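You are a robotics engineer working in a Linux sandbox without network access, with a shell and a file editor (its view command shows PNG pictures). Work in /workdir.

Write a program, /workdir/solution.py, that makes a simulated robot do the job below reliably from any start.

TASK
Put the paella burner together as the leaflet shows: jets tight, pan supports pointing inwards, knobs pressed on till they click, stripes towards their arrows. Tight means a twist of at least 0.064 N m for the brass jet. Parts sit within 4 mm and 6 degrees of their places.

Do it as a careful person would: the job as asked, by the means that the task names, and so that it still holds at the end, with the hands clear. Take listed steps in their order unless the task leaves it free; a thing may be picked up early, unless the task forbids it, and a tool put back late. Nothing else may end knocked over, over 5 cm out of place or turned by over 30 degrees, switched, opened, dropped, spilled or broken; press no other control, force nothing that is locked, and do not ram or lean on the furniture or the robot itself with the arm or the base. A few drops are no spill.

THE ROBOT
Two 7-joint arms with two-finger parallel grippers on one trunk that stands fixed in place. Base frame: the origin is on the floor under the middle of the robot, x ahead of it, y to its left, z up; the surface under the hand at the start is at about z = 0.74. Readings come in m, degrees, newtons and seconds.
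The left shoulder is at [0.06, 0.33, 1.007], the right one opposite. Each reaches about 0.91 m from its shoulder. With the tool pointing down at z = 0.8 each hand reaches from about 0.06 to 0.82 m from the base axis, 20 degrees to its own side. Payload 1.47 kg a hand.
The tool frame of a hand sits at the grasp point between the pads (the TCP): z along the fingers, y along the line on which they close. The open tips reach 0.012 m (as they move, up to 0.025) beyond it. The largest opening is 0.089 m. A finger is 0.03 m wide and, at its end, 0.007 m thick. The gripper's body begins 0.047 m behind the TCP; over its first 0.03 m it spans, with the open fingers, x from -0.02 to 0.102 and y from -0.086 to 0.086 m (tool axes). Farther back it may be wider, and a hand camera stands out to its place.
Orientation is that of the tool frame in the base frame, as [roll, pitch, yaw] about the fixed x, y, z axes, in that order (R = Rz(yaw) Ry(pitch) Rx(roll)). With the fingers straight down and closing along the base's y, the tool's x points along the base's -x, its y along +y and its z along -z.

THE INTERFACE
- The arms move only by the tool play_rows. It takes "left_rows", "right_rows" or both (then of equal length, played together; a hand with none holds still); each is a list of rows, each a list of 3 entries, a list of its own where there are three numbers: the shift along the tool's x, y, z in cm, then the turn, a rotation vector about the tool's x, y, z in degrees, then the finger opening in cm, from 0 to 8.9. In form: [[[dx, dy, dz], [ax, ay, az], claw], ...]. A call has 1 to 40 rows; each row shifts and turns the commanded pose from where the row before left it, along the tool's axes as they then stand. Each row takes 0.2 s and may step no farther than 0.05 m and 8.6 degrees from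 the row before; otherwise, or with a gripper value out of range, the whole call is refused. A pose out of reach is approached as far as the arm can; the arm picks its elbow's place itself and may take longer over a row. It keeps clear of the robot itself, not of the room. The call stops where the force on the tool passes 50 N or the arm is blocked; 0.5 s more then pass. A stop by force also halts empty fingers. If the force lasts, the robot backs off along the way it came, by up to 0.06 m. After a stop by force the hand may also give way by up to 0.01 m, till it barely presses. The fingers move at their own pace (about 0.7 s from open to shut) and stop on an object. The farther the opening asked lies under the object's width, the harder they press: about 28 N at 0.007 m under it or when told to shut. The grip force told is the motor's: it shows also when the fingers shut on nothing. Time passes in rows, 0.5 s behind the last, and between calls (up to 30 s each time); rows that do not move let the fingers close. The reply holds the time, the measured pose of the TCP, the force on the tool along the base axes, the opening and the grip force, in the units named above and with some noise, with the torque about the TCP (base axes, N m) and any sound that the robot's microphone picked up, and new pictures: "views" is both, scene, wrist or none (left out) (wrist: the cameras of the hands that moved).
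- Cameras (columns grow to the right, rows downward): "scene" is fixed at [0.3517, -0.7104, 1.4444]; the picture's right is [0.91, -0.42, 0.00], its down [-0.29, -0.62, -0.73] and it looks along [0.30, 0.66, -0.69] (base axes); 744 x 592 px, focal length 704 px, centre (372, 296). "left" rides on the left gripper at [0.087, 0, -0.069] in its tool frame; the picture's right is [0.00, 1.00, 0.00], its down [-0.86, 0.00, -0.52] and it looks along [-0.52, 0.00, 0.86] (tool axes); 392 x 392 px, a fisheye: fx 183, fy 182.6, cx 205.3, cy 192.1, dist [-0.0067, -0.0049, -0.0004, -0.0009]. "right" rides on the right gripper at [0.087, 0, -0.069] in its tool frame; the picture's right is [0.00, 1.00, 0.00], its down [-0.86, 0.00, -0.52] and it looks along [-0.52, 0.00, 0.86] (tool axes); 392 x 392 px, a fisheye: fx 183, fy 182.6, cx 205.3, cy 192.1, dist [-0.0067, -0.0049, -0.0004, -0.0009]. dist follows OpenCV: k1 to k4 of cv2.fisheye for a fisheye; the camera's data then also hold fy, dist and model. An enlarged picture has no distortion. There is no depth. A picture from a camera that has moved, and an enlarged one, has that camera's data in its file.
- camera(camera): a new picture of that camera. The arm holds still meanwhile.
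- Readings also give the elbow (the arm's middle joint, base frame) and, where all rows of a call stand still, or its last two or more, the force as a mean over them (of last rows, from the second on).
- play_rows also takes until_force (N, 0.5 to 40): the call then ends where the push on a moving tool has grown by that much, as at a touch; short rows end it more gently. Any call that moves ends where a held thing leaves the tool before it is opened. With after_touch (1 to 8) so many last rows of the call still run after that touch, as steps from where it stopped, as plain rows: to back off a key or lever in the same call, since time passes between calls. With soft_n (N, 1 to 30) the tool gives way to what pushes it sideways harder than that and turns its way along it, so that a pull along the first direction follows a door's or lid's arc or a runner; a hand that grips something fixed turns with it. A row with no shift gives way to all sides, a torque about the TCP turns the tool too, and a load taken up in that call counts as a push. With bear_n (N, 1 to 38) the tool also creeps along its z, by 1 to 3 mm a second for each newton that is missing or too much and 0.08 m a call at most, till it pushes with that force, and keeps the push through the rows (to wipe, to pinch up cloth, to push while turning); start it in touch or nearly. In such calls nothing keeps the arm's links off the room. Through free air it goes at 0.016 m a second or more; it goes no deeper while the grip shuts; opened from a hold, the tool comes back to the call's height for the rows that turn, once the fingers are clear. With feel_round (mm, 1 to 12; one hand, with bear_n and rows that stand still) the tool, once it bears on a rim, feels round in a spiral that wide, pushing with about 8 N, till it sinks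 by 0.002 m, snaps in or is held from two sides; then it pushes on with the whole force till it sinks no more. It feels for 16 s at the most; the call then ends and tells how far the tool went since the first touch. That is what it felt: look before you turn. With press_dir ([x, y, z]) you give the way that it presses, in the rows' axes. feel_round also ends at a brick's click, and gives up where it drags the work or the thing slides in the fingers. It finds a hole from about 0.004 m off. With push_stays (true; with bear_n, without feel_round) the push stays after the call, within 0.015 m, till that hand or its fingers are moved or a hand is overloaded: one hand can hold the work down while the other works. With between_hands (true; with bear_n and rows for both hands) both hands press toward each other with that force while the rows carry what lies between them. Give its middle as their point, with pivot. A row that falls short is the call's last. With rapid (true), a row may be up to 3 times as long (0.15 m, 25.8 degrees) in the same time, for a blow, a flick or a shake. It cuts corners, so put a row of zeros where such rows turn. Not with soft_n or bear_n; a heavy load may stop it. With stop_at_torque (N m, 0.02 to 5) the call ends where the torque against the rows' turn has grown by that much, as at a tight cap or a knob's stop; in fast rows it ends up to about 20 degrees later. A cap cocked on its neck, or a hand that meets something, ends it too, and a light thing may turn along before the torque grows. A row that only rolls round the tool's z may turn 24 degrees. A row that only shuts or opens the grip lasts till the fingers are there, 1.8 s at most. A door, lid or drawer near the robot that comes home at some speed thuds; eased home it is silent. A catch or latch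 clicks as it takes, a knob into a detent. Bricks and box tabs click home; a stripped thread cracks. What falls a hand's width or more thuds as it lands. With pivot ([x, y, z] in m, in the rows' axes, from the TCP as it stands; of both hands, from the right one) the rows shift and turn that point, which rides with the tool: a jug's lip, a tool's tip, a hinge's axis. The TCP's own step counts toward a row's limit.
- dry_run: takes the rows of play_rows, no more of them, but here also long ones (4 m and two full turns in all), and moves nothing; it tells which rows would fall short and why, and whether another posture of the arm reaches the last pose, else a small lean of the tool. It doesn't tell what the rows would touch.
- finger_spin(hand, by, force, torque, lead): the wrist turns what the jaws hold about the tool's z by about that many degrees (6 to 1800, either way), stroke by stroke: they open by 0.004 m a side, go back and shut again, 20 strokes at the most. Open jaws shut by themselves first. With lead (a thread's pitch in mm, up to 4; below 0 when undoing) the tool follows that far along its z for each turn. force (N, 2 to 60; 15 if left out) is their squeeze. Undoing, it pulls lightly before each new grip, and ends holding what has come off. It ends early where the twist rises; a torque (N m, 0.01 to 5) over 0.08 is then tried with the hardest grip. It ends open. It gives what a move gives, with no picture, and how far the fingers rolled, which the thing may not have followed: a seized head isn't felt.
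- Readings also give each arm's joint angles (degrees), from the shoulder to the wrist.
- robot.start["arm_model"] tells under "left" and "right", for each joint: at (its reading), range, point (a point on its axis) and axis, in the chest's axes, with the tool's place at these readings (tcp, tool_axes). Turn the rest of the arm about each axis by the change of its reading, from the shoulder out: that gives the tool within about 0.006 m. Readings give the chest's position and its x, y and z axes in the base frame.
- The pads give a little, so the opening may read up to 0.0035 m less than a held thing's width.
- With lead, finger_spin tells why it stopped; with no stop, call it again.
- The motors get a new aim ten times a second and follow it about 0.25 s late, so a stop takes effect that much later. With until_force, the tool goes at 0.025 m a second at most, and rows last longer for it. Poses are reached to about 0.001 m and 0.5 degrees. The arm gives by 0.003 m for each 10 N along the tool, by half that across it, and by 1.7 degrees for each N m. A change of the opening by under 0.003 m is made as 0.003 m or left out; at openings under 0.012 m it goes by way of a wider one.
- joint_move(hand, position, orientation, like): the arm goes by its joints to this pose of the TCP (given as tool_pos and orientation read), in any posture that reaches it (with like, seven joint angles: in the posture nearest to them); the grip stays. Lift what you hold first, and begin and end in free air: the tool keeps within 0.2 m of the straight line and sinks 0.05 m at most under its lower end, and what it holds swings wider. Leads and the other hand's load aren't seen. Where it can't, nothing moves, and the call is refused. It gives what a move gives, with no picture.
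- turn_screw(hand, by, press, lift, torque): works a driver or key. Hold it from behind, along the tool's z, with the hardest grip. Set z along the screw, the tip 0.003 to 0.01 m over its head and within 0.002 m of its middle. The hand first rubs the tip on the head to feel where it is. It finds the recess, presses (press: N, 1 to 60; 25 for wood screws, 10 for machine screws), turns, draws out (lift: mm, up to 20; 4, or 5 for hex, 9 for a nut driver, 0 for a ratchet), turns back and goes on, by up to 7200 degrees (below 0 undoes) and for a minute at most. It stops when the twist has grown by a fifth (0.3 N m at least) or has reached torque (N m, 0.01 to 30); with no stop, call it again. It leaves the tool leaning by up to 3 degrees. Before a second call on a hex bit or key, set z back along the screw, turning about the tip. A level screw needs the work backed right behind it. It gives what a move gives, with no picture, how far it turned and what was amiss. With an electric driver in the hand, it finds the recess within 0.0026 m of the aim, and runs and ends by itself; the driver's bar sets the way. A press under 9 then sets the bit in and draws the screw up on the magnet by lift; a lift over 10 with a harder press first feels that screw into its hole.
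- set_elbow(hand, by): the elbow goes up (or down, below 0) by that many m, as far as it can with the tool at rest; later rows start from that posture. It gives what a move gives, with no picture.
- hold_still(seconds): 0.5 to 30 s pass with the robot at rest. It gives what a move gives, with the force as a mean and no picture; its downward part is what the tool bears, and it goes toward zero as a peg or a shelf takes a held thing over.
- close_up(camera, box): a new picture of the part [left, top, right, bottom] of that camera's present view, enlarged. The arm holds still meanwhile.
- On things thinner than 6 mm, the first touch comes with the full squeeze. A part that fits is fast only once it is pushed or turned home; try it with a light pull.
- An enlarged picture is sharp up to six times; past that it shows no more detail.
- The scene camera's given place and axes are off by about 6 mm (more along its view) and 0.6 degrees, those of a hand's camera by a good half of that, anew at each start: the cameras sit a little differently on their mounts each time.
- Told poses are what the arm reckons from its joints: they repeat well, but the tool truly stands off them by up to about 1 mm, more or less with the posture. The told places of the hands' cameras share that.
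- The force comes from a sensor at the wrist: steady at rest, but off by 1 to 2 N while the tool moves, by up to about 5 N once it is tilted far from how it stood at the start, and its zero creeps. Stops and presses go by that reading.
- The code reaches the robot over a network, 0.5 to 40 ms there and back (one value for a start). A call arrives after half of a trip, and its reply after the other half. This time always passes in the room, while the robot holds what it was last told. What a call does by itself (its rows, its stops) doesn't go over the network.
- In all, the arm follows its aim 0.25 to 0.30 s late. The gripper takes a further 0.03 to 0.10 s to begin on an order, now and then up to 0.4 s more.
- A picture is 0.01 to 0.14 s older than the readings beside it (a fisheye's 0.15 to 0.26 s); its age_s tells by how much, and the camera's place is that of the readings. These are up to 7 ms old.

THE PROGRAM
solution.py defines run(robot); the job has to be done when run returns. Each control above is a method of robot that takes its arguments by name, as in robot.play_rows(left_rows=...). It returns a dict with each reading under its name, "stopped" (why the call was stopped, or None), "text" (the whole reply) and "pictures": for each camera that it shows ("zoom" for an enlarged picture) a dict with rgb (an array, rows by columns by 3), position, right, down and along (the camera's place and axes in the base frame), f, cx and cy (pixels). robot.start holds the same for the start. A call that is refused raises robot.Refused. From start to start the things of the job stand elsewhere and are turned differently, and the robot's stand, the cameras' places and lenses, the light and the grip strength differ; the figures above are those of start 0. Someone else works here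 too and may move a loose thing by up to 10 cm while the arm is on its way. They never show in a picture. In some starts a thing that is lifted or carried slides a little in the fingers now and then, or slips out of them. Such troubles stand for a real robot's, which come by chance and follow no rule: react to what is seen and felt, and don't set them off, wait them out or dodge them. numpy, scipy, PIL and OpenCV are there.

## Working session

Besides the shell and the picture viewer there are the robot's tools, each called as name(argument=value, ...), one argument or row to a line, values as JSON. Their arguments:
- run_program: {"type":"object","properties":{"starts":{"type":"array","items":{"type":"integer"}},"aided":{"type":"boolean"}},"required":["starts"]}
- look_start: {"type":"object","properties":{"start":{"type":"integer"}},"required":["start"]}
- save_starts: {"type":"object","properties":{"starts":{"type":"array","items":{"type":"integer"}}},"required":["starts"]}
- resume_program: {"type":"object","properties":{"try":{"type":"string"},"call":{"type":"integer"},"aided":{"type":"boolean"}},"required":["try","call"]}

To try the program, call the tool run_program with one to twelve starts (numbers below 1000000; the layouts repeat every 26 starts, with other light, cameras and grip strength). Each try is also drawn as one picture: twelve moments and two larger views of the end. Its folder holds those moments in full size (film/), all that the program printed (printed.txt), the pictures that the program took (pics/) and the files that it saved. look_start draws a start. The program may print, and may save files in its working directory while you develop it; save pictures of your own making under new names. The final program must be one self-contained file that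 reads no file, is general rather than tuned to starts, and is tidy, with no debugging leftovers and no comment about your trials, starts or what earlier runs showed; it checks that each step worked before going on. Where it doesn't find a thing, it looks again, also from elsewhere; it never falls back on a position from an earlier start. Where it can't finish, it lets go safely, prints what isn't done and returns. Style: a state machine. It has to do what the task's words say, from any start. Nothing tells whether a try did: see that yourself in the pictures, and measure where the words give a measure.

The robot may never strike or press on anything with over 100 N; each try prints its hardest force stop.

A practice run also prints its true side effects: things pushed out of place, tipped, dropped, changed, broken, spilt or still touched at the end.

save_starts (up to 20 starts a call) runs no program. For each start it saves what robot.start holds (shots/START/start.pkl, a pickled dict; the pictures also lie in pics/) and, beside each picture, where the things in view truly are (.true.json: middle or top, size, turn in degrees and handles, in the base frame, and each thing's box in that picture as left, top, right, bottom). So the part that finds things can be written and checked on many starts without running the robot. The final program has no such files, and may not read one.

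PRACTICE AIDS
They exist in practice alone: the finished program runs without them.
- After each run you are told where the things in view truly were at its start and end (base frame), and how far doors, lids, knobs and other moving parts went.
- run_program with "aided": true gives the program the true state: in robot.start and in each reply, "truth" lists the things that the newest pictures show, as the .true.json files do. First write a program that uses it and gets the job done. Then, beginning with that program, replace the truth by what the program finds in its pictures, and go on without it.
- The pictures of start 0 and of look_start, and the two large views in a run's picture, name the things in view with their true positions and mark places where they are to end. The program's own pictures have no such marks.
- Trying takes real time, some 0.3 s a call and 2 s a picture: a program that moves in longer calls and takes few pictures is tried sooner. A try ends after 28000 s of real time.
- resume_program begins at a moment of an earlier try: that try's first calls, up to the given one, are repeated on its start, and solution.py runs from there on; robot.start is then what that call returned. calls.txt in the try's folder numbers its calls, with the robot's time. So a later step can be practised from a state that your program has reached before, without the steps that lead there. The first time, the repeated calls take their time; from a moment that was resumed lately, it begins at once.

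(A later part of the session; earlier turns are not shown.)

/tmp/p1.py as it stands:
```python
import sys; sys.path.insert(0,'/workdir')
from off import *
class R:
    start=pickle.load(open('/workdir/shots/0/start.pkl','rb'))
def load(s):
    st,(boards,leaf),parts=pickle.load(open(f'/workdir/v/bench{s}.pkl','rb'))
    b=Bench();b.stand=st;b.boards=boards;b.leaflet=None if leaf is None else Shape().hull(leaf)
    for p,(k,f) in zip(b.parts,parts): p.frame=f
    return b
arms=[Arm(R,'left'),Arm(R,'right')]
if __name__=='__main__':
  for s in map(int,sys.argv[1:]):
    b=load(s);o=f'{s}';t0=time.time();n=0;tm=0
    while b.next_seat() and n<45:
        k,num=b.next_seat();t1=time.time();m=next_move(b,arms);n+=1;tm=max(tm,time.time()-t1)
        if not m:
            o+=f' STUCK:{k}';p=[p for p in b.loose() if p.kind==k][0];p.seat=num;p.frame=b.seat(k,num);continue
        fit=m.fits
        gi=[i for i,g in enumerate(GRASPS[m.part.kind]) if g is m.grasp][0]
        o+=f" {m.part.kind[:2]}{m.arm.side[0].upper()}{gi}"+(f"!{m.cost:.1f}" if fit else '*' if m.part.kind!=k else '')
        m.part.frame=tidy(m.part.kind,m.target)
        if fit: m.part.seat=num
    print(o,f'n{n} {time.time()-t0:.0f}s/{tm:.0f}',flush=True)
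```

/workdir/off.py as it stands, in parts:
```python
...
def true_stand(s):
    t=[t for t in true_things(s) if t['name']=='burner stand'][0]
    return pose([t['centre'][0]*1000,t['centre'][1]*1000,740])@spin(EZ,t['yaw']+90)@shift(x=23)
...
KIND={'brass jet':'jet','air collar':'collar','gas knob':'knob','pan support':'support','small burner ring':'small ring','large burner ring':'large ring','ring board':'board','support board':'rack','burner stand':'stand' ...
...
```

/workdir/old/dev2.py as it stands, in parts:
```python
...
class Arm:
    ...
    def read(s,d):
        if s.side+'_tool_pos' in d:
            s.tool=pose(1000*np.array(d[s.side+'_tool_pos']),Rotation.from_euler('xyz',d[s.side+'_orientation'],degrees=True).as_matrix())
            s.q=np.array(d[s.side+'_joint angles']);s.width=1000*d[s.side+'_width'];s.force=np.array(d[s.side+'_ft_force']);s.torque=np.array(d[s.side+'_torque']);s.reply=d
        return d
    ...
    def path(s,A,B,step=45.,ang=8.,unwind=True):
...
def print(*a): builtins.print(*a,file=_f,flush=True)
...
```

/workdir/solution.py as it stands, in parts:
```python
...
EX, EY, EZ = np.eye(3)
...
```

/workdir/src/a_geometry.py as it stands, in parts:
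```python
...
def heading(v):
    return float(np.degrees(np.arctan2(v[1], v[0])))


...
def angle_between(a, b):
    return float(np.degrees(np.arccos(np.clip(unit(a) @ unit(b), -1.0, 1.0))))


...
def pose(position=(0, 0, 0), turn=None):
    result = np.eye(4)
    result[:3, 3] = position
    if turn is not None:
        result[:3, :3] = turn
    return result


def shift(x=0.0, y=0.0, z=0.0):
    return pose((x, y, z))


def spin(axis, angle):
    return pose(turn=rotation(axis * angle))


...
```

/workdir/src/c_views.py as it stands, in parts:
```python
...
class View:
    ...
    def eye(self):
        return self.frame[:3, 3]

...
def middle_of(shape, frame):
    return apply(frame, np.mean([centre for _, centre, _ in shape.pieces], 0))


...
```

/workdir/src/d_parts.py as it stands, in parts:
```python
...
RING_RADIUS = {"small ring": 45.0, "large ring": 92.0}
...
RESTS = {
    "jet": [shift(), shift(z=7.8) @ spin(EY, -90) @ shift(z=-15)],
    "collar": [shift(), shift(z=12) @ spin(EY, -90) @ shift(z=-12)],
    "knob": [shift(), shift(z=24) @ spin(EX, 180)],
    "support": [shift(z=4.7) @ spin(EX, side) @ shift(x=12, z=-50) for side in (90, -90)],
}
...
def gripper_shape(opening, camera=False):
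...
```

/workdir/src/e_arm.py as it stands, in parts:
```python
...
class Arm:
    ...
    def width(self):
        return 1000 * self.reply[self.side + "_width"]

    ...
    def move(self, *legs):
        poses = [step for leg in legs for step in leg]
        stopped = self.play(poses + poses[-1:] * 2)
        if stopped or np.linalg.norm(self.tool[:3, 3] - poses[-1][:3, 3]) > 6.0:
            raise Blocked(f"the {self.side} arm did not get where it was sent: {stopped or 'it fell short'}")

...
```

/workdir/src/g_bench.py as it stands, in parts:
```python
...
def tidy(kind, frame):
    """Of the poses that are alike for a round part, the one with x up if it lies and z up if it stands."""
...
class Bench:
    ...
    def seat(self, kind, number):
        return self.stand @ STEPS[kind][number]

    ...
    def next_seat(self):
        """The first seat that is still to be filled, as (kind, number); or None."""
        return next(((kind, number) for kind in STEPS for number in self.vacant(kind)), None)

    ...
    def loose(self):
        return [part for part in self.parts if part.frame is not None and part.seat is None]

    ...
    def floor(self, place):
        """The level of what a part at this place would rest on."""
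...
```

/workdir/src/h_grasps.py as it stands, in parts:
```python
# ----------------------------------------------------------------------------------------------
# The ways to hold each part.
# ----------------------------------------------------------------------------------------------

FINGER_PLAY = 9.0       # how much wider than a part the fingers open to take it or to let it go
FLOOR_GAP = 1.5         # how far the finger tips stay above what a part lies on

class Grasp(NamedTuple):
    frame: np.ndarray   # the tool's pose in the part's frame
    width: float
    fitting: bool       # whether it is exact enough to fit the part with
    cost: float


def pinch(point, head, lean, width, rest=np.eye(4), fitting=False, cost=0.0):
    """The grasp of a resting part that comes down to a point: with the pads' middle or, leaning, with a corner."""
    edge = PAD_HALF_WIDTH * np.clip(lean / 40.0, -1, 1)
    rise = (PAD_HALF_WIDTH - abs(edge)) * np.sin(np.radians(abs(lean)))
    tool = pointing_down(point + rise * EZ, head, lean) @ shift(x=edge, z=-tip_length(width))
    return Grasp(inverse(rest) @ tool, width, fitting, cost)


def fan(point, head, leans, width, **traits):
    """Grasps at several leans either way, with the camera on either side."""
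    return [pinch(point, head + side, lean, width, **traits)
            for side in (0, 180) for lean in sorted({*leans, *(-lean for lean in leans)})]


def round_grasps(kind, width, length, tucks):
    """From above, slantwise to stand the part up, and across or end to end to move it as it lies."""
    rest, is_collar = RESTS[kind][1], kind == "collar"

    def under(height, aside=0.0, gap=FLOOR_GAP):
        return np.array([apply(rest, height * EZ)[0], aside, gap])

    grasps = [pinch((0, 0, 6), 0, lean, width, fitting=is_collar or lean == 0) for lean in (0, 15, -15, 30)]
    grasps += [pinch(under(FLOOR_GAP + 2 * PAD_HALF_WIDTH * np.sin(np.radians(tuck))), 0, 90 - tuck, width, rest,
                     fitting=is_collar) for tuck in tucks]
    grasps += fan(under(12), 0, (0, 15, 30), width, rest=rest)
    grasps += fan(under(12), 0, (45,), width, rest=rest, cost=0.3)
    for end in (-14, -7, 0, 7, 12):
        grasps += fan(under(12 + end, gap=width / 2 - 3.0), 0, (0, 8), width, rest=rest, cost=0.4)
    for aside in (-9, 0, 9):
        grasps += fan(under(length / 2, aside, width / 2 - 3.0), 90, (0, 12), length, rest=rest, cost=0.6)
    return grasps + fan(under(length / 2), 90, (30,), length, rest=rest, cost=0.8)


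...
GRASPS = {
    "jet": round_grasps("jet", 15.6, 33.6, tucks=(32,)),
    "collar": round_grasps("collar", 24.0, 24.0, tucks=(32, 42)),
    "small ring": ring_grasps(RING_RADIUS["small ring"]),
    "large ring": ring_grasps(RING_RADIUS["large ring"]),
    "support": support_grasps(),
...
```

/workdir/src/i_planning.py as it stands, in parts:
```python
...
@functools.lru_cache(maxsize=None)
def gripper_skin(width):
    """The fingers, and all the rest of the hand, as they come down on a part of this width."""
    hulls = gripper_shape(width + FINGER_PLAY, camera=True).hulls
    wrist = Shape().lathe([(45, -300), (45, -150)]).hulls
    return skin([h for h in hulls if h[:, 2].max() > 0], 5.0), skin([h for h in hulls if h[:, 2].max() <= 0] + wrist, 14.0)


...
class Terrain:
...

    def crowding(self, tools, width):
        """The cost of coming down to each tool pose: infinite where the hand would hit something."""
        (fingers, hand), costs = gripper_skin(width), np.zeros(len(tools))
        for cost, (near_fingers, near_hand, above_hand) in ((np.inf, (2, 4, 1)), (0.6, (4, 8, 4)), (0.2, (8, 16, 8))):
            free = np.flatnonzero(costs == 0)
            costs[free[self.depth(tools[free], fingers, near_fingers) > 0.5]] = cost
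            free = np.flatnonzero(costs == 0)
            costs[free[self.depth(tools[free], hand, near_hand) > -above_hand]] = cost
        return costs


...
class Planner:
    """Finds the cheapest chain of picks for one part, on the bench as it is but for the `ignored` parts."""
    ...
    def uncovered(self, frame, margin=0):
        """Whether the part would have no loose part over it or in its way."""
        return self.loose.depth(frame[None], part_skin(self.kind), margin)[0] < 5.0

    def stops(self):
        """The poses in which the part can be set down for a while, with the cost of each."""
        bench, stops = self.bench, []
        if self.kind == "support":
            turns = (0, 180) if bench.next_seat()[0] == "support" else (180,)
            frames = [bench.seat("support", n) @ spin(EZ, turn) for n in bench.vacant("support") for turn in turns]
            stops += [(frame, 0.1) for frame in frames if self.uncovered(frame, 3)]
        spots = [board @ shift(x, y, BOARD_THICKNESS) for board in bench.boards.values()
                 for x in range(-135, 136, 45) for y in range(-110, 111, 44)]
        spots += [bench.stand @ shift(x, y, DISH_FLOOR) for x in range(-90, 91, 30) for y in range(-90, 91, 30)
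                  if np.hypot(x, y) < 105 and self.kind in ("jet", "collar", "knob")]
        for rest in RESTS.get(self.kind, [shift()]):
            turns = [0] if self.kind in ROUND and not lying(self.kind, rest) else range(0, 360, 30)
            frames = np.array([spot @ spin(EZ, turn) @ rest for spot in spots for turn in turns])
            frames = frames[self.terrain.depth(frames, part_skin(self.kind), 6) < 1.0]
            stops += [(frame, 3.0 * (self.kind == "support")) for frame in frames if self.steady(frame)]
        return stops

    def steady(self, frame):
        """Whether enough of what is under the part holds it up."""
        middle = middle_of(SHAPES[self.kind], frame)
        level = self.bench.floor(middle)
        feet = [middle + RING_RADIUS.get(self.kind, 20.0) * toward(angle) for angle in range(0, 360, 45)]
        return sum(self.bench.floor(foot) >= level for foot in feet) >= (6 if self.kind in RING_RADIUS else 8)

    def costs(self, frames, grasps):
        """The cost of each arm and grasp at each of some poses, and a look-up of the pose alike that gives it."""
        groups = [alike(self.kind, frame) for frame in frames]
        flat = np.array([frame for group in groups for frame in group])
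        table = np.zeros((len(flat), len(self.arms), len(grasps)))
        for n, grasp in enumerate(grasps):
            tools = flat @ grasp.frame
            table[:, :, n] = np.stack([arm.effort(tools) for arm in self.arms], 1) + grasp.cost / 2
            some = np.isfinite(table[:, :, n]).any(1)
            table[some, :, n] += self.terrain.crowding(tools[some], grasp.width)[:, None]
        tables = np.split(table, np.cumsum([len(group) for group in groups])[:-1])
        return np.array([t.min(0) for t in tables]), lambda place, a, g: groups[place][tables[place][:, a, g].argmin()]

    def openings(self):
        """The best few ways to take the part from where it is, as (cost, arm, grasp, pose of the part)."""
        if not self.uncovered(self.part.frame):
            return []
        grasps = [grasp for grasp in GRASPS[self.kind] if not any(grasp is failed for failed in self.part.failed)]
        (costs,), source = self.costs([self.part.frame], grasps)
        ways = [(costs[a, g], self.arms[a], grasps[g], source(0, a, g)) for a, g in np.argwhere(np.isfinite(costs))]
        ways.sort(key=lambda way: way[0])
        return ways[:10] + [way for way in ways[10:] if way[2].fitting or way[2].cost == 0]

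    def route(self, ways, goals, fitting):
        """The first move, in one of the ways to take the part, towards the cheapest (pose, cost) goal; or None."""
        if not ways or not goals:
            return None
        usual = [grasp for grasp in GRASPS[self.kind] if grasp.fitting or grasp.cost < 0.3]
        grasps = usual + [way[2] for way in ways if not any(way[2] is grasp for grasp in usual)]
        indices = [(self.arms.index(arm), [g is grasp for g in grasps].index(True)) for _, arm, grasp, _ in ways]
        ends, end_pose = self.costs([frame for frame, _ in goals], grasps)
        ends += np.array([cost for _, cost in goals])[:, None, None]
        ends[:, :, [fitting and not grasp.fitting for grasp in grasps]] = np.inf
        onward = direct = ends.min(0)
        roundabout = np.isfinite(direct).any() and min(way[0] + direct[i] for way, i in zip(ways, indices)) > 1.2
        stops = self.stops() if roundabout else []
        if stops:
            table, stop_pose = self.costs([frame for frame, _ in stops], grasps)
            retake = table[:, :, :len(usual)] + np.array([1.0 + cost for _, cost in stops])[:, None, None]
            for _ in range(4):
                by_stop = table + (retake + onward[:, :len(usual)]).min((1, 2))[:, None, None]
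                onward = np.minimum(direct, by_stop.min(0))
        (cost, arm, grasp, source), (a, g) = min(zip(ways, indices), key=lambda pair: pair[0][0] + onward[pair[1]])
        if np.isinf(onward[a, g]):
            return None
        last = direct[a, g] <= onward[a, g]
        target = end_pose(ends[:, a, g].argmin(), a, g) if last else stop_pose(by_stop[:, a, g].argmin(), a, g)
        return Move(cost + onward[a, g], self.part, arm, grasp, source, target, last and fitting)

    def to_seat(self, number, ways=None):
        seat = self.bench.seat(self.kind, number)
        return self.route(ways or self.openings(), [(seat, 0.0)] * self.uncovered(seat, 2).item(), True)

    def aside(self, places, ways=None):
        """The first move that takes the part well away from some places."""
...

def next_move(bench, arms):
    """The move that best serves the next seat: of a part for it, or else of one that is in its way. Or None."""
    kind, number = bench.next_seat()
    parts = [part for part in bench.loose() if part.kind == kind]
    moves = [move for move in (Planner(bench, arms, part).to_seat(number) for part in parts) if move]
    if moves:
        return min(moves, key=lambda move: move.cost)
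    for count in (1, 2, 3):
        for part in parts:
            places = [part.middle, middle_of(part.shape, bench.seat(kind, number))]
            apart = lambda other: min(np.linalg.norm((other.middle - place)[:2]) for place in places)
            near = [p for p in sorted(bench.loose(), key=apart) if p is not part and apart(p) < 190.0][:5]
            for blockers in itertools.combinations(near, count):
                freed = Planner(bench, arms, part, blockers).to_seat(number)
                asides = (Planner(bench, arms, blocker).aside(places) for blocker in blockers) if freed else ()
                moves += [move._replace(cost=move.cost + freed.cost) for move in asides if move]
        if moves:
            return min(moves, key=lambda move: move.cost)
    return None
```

```bash
cd /workdir && python - <<'E'
p='/workdir/src/i_planning.py';s=open(p).read()
s=s[:s.index("def next_move")]+'''def next_move(bench, arms):
    """The move that best serves the next seat: of a part for it, or else of one that is in its way. Or None."""
    kind, number = bench.next_seat()
    parts = [part for part in bench.loose() if part.kind == kind]
    moves, tried = [move for move in (Planner(bench, arms, part).to_seat(number) for part in parts) if move], []
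    for count in (1, 2, 3):
        for part in parts if not moves else ():
            places = [part.middle, middle_of(part.shape, bench.seat(kind, number))]
            apart = lambda other: min(np.linalg.norm((other.middle - place)[:2]) for place in places)
            near = [p for p in sorted(bench.loose(), key=apart) if p is not part and apart(p) < 190.0][:5]
            for blockers in itertools.combinations(near, count):
                if not any(enough <= {part, *blockers} for enough in tried):
                    freed = Planner(bench, arms, part, blockers).to_seat(number)
                    asides = [Planner(bench, arms, blocker).aside(places) for blocker in blockers] if freed else []
                    moves += [move._replace(cost=move.cost + freed.cost) for move in asides if move]
                    tried += [{part, *blockers}] * bool(freed)
    return min(moves, key=lambda move: move.cost, default=None)
'''
s=s.replace(">= (6 if",">= (5 if")
s=s.replace('''        for rest in RESTS.get(self.kind, [shift()]):
            turns''','''        spots += [shift(*p.frame[:2, 3], bench.floor(p.middle)) for p in bench.loose() if p.kind in RING_RADIUS]
        for rest in RESTS.get(self.kind, [shift()]):
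            turns''')
open(p,'w').write(s)
E
cat > /tmp/d2.py <<'E'
import sys; sys.path.insert(0,'/tmp')
from p1 import *
for s in (7,21):
    b=load(s)
    for p in b.parts[:2]:
        print(s,p.middle,angle_between(p.frame[:3,2],EZ),[ (round(t['centre'][2]*1000),t['tilt']) for t in true_things(s) if 'jet' in t['name']])
        sup=[q for q in b.parts if q.kind=='support']
        for ign in [(),*[(q,) for q in sup],tuple(sup)]:
            w=Planner(b,arms,p,ign).openings();print('  ',[q.frame[:2,3].round() for q in ign][:1],len(ign),len(w),w and round(w[0][0],1))
names={}
for s in range(26):
    S=true_stand(s)
    for t in true_things(s):
        if t['name'] not in KIND and 'leaf' not in t['name']: names.setdefault(t['name'],[]).append((s,*np.round(np.array(t['centre'][:2])*1000-S[:2,3]).astype(int)))
print(names)
E
python /tmp/d2.py | cut -c1-900
```

```text
7 [ 759.8 -287.9  757.8] 90.00000534844979 [(758, 90), (758, 90)]
   [] 0 0 []
   [array([ 720., -293.])] 1 0 []
   [array([ 720., -412.])] 1 0 []
   [array([ 790., -292.])] 1 0 []
   [array([ 791., -413.])] 1 0 []
   [array([ 720., -293.])] 4 0 []
7 [ 629.3 -380.9  757.8] 90.00003695885633 [(758, 90), (758, 90)]
   [] 0 13 0.1
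   [array([ 720., -293.])] 1 14 0.1
   [array([ 720., -412.])] 1 13 0.1
   [array([ 790., -292.])] 1 13 0.1
   [array([ 791., -413.])] 1 13 0.1
   [array([ 720., -293.])] 4 14 0.1
21 [ 740.9 -179.   757.8] 89.99993485843947 [(758, 90), (758, 90)]
   [] 0 0 []
   [array([ 708., -212.])] 1 0 []
   [array([ 734., -329.])] 1 0 []
   [array([ 776., -196.])] 1 1 1.0
   [array([ 802., -313.])] 1 0 []
   [array([ 708., -212.])] 4 7 0.7
21 [ 826.3 -252.2  747.8] 89.99996377633488 [(758, 90), (758, 90)]
   [] 0 0 []
   [array([ 708., -212.])] 1 0 []
   [array([ 734., -329.])] 1 0 []
   [array([ 776., -196.])] 1 0 []
   [array([ 802., -313.])] 1 0 []
   [array([ 708., -212.])] 4 0 []
{}
```

```bash
cd /workdir && python - <<'E'
p='/workdir/src/h_grasps.py';s=open(p).read()
s=s.replace('''FINGER_PLAY = 9.0       # how much wider than a part the fingers open to take it or to let it go
''','')
s=s.replace('''    fitting: bool       # whether it is exact enough to fit the part with
    cost: float
''','''    fitting: bool = False       # whether it is exact enough to fit the part with
    cost: float = 0.0
    play: float = 9.0           # how much wider the fingers open to take the part or to let it go

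    @property
    def opening(self):
        return round(self.width + self.play)

    @property
    def usual(self):
        """The others are only for getting a part out of a tight spot."""
        return self.fitting or self.cost < 0.3
''').replace("    frame: np.ndarray   # the","    frame: np.ndarray           # the")
s=s.replace("rest=np.eye(4), fitting=False, cost=0.0):","rest=np.eye(4), **traits):").replace("@ tool, width, fitting, cost)","@ tool, width, **traits)")
a=s.index("    for end in (-14");b=s.index("    for aside in")
s=s[:a]+'''    for end, skew in itertools.product(np.arange(-14, 14, 3.5), (0, -9, 9, -18, 18)):
        grasps += fan(under(12 + end, gap=width / 2 - 3.0), skew, (0, 8, 16), width, rest=rest,
                      cost=0.4 + 0.03 * abs(end) + 0.08 * abs(skew), play=7.0 + 0.35 * abs(skew))
'''+s[b:]
open(p,'w').write(s)
p='/workdir/src/i_planning.py';s=open(p).read()
s=s.replace("def gripper_skin(width):","def gripper_skin(opening):").replace("as they come down on a part of this width.","as points in the tool frame.").replace("gripper_shape(width + FINGER_PLAY, camera=True)","gripper_shape(opening, camera=True)")
s=s.replace("def crowding(self, tools, width):","def crowding(self, tools, opening):").replace("gripper_skin(width), np","gripper_skin(opening), np").replace("crowding(tools[some], grasp.width)","crowding(tools[some], grasp.opening)")
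a=s.index("        if not self.uncovered(self.part.frame):");b=s.index("    def route")
s=s[:a]+'''        ways = []
        for usual in (True, False) if self.uncovered(self.part.frame) else ():
            grasps = [g for g in GRASPS[self.kind] if g.usual == usual and not any(g is f for f in self.part.failed)]
            if grasps and not any(way[0] < 0.8 for way in ways):
                (costs,), source = self.costs([self.part.frame], grasps)
                found = [(costs[a, g], self.arms[a], grasps[g], source(0, a, g)) for a, g in np.argwhere(costs < np.inf)]
                ways += sorted(found, key=lambda way: way[0])[:None if usual else 6]
        return ways

'''+s[b:]
s=s.replace("if grasp.fitting or grasp.cost < 0.3]","if grasp.usual]").replace("The best few ways","The ways")
open(p,'w').write(s)
E
cat > /tmp/fixb.py <<'E'
import sys; sys.path.insert(0,'/tmp')
from p1 import *
for s in (2,5,8):
    b=load(s)
    print([(round(heading(p.frame[:3,2])),round(min((t for t in true_things(s) if 'jet' in t['name']),key=lambda t:np.linalg.norm(np.array(t['centre'])*1000-p.middle))['yaw'])) for p in b.parts[:2]])
for s in (0,1,17,21,23): print(s,[(t['name'][-4:],np.round(np.array(t['centre'])*1000).tolist(),t['yaw'],t['tilt']) for t in true_things(s) if ('jet' if s in(1,21,23) else 'collar') in t['name']])
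E
python /tmp/fixb.py
```

```text
[(-65, -64), (-129, -127)]
[(71, 64), (0, 1)]
[(111, 109), (-62, -60)]
0 [('llar', [520.0, 439.0, 751.0], 171.0, 90), ('llar', [559.0, 340.0, 762.0], -164.0, 0)]
1 [(' jet', [519.0, -256.0, 758.0], -61.0, 90), (' jet', [848.0, -340.0, 752.0], 132.0, 75)]
17 [('llar', [505.0, 408.0, 751.0], -93.0, 90), ('llar', [604.0, 379.0, 762.0], -120.0, 0)]
21 [(' jet', [745.0, -179.0, 758.0], -163.0, 90), (' jet', [826.0, -252.0, 758.0], -127.0, 90)]
23 [(' jet', [544.0, -189.0, 758.0], 126.0, 90), (' jet', [768.0, -223.0, 758.0], 95.0, 90)]
```

```bash
cd /workdir && python - <<'E'
p='/tmp/p1.py';s=open(p).read()
s=s.replace("    return b\n",'''    for kind,LL in (('jet',(1,21,23)),('collar',(0,17))):
        if s in LL:
            for p,t in zip([p for p in b.parts if p.kind==kind],[t for t in true_things(s) if kind in t['name']]):
                p.frame=tidy(kind,pose(np.array(t['centre'])*1000)@spin(EZ,t['yaw'])@spin(EY,t['tilt'])@shift(z=-17 if kind=='jet' else -12))
    return b
''');open(p,'w').write(s)
E
cp /tmp/p1.py plan_test.py; (python /tmp/p1.py 0 1 6 7 8 9 > /tmp/o1 2>&1 & python /tmp/p1.py 13 17 21 23 22 25 >/tmp/o2 2>&1; wait; cat /tmp/o1 /tmp/o2) | sed -E 's/ kn[LR][0-9]+![0-9.]+//g' | cut -c1-250
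```

```text
0 jeR7 jeR4 jeR0!0.0 jeR4 jeR0!0.0 coL0!0.1 coL7 coR4!1.0 smL1!0.3 laL38 laL7!0.6 suR5!0.5 suR15!0.2 suR10!0.2 suR10!0.1 n17 23s/5
1 jeR11 jeL4 jeL0!0.3 STUCK:jet coL1!0.1 coL0!0.0 smL44 smL8!0.2 laL8!0.7 suR6!0.9 suR17!0.4 suR2!0.5 suR15!0.3 n15 35s/23
6 jeR103 jeR4 jeL0!0.0 suR15* jeR8 jeL4 jeL0!0.0 coL0!0.0 coL0!0.2 smL1!0.4 laL6!0.8 suL3!0.1 suR15!0.3 suL8!0.6 suR10!0.0 n17 22s/7
7 jeR6 jeL4 jeR0!0.2 suR3* jeR256 jeL4 jeL0!0.1 coL1!0.1 coL0!0.3 smL8!0.9 laL7!0.7 suL23!0.4 suR17!0.4 suR2!0.5 suR15!0.3 n17 22s/7
8 jeR421 jeL4 jeL0!0.0 jeR251 jeL4 jeR0!0.0 coL2!0.1 coL8 coL4!0.7 smL44 smL7!0.0 laL1!0.8 suR5!0.5 suR15!0.2 suR3!0.2 suR10!0.1 n18 19s/4
9 jeR7 jeL4 jeL0!0.0 suR4* jeR6 jeL4 jeL0!0.0 coL0!0.0 coL7 coL4!1.0 laL9* smL1!0.2 laL7!0.6 suL23!0.4 suR19!0.8 suL24!1.2 suR17!0.7 knR19 n20 28s/6
13 jeL4 jeL0!0.0 jeR252 jeL4 jeL0!0.0 coL2!0.1 coL11 coL4!1.2 smL7!0.7 laL7!0.7 suL5!0.6 suR15!0.2 suR10!0.5 suR10!0.1 n16 20s/4
17 jeR12 jeL4 jeL0!0.0 suR17* jeR8 jeL4 jeL0!0.0 coL0!0.0 coL429 coL4!0.9 smL8!0.8 laL7!0.7 suL21!0.6 suR17!0.5 suR10 suL10!0.1 suR11!0.1 n19 27s/5
21 jeR381 jeL4 jeL0!0.0 suR15* jeR9 jeR4 jeR0!0.0 coL0!0.0 coL7 coR4!0.9 smL5!0.3 laL3!0.9 suL4!0.2 suR17!0.3 suR10 suL10!0.0 suR10!0.2 n19 24s/5
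23 jeL4 jeL0!0.0 jeR433 jeL4 jeL0!0.0 coL0!0.0 coL2!0.3 smL7!0.7 laL7!0.7 suR6!0.9 suR17!0.3 suR10 suL10!0.0 suR10!0.1 n16 17s/3
22 jeR420 jeL4 jeR0!0.0 jeR126 jeL4 jeR0!0.0 coL2!0.2 coL2!0.2 laL26* smL7!0.3 laL7!0.7 suR5!0.5 suR15!0.2 suR10!0.1 suR15!0.2 n17 17s/4
25 jeR8 jeR4 jeL0!0.0 jeR8 jeR4 jeL0!0.0 coL2!0.2 coL2!0.2 laL38* smL7!0.1 laR5!1.0 suR4!0.2 suR3!0.1 suR10!0.1 suR10!0.0 n17 12s/2
```

```bash
cd /workdir && df -h . | tail -1; du -sh runs/019_start13 runs; ls runs/019_start13 runs/019_start13/pics | head -30 | tr '\n' ' '; python - <<'E'
import pickle
f=open('/workdir/runs/019_start13/calls.pkl','rb');L=[]
try:
    while 1:L.append(pickle.load(f))
except EOFError: pass
print(len(L));d=[x for x in L if x[0]=='play_rows'][3][2];print(list(d));d=[x for x in L if x[0]=='close_up'][3][2];print(list(d));print(d['truth'][0] if d.get('truth') else None)
E
```

```text
/dev/vda        252G  2.4G   79G   3% /
28M	runs/019_start13
910M	runs
runs/019_start13: calls.pkl calls.txt film film.png log.txt pics printed.txt solution.py survey.pkl  runs/019_start13/pics: 000_left.json 000_left.png 000_right.json 000_right.png 000_scene.json 000_scene.png 007_zoom.json 007_zoom.png 008_zoom.json 008_zoom.png 009_zoom.json 009_zoom.png 010_zoom.json 010_zoom.png 013_zoom.json 013_zoom.png 015_zoom.json 015_zoom.png 51
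['stopped', 'text', 'time', 'left_tool_pos', 'left_orientation', 'left_ft_force', 'left_mean force', 'left_torque', 'left_width', 'left_gripper_force', 'left_joint angles', 'left_elbow', 'right_tool_pos', 'right_orientation', 'right_ft_force', 'right_mean force', 'right_torque', 'right_width', 'right_gripper_force', 'right_joint angles', 'right_elbow', "left joints allow a turn about the tool's z of", 'chest position', 'chest axes', 'truth', 'pictures']
['stopped', 'text', '1.92 times; it has an f, cx and cy of its own', 'truth', 'pictures']
{'name': 'burner stand', 'centre': [0.611, 0.085, 0.768], 'size': [0.27, 0.316, 0.057], 'yaw': -90.0, 'tilt': 0, 'foot_top_z': [0.74, 0.797]}
```

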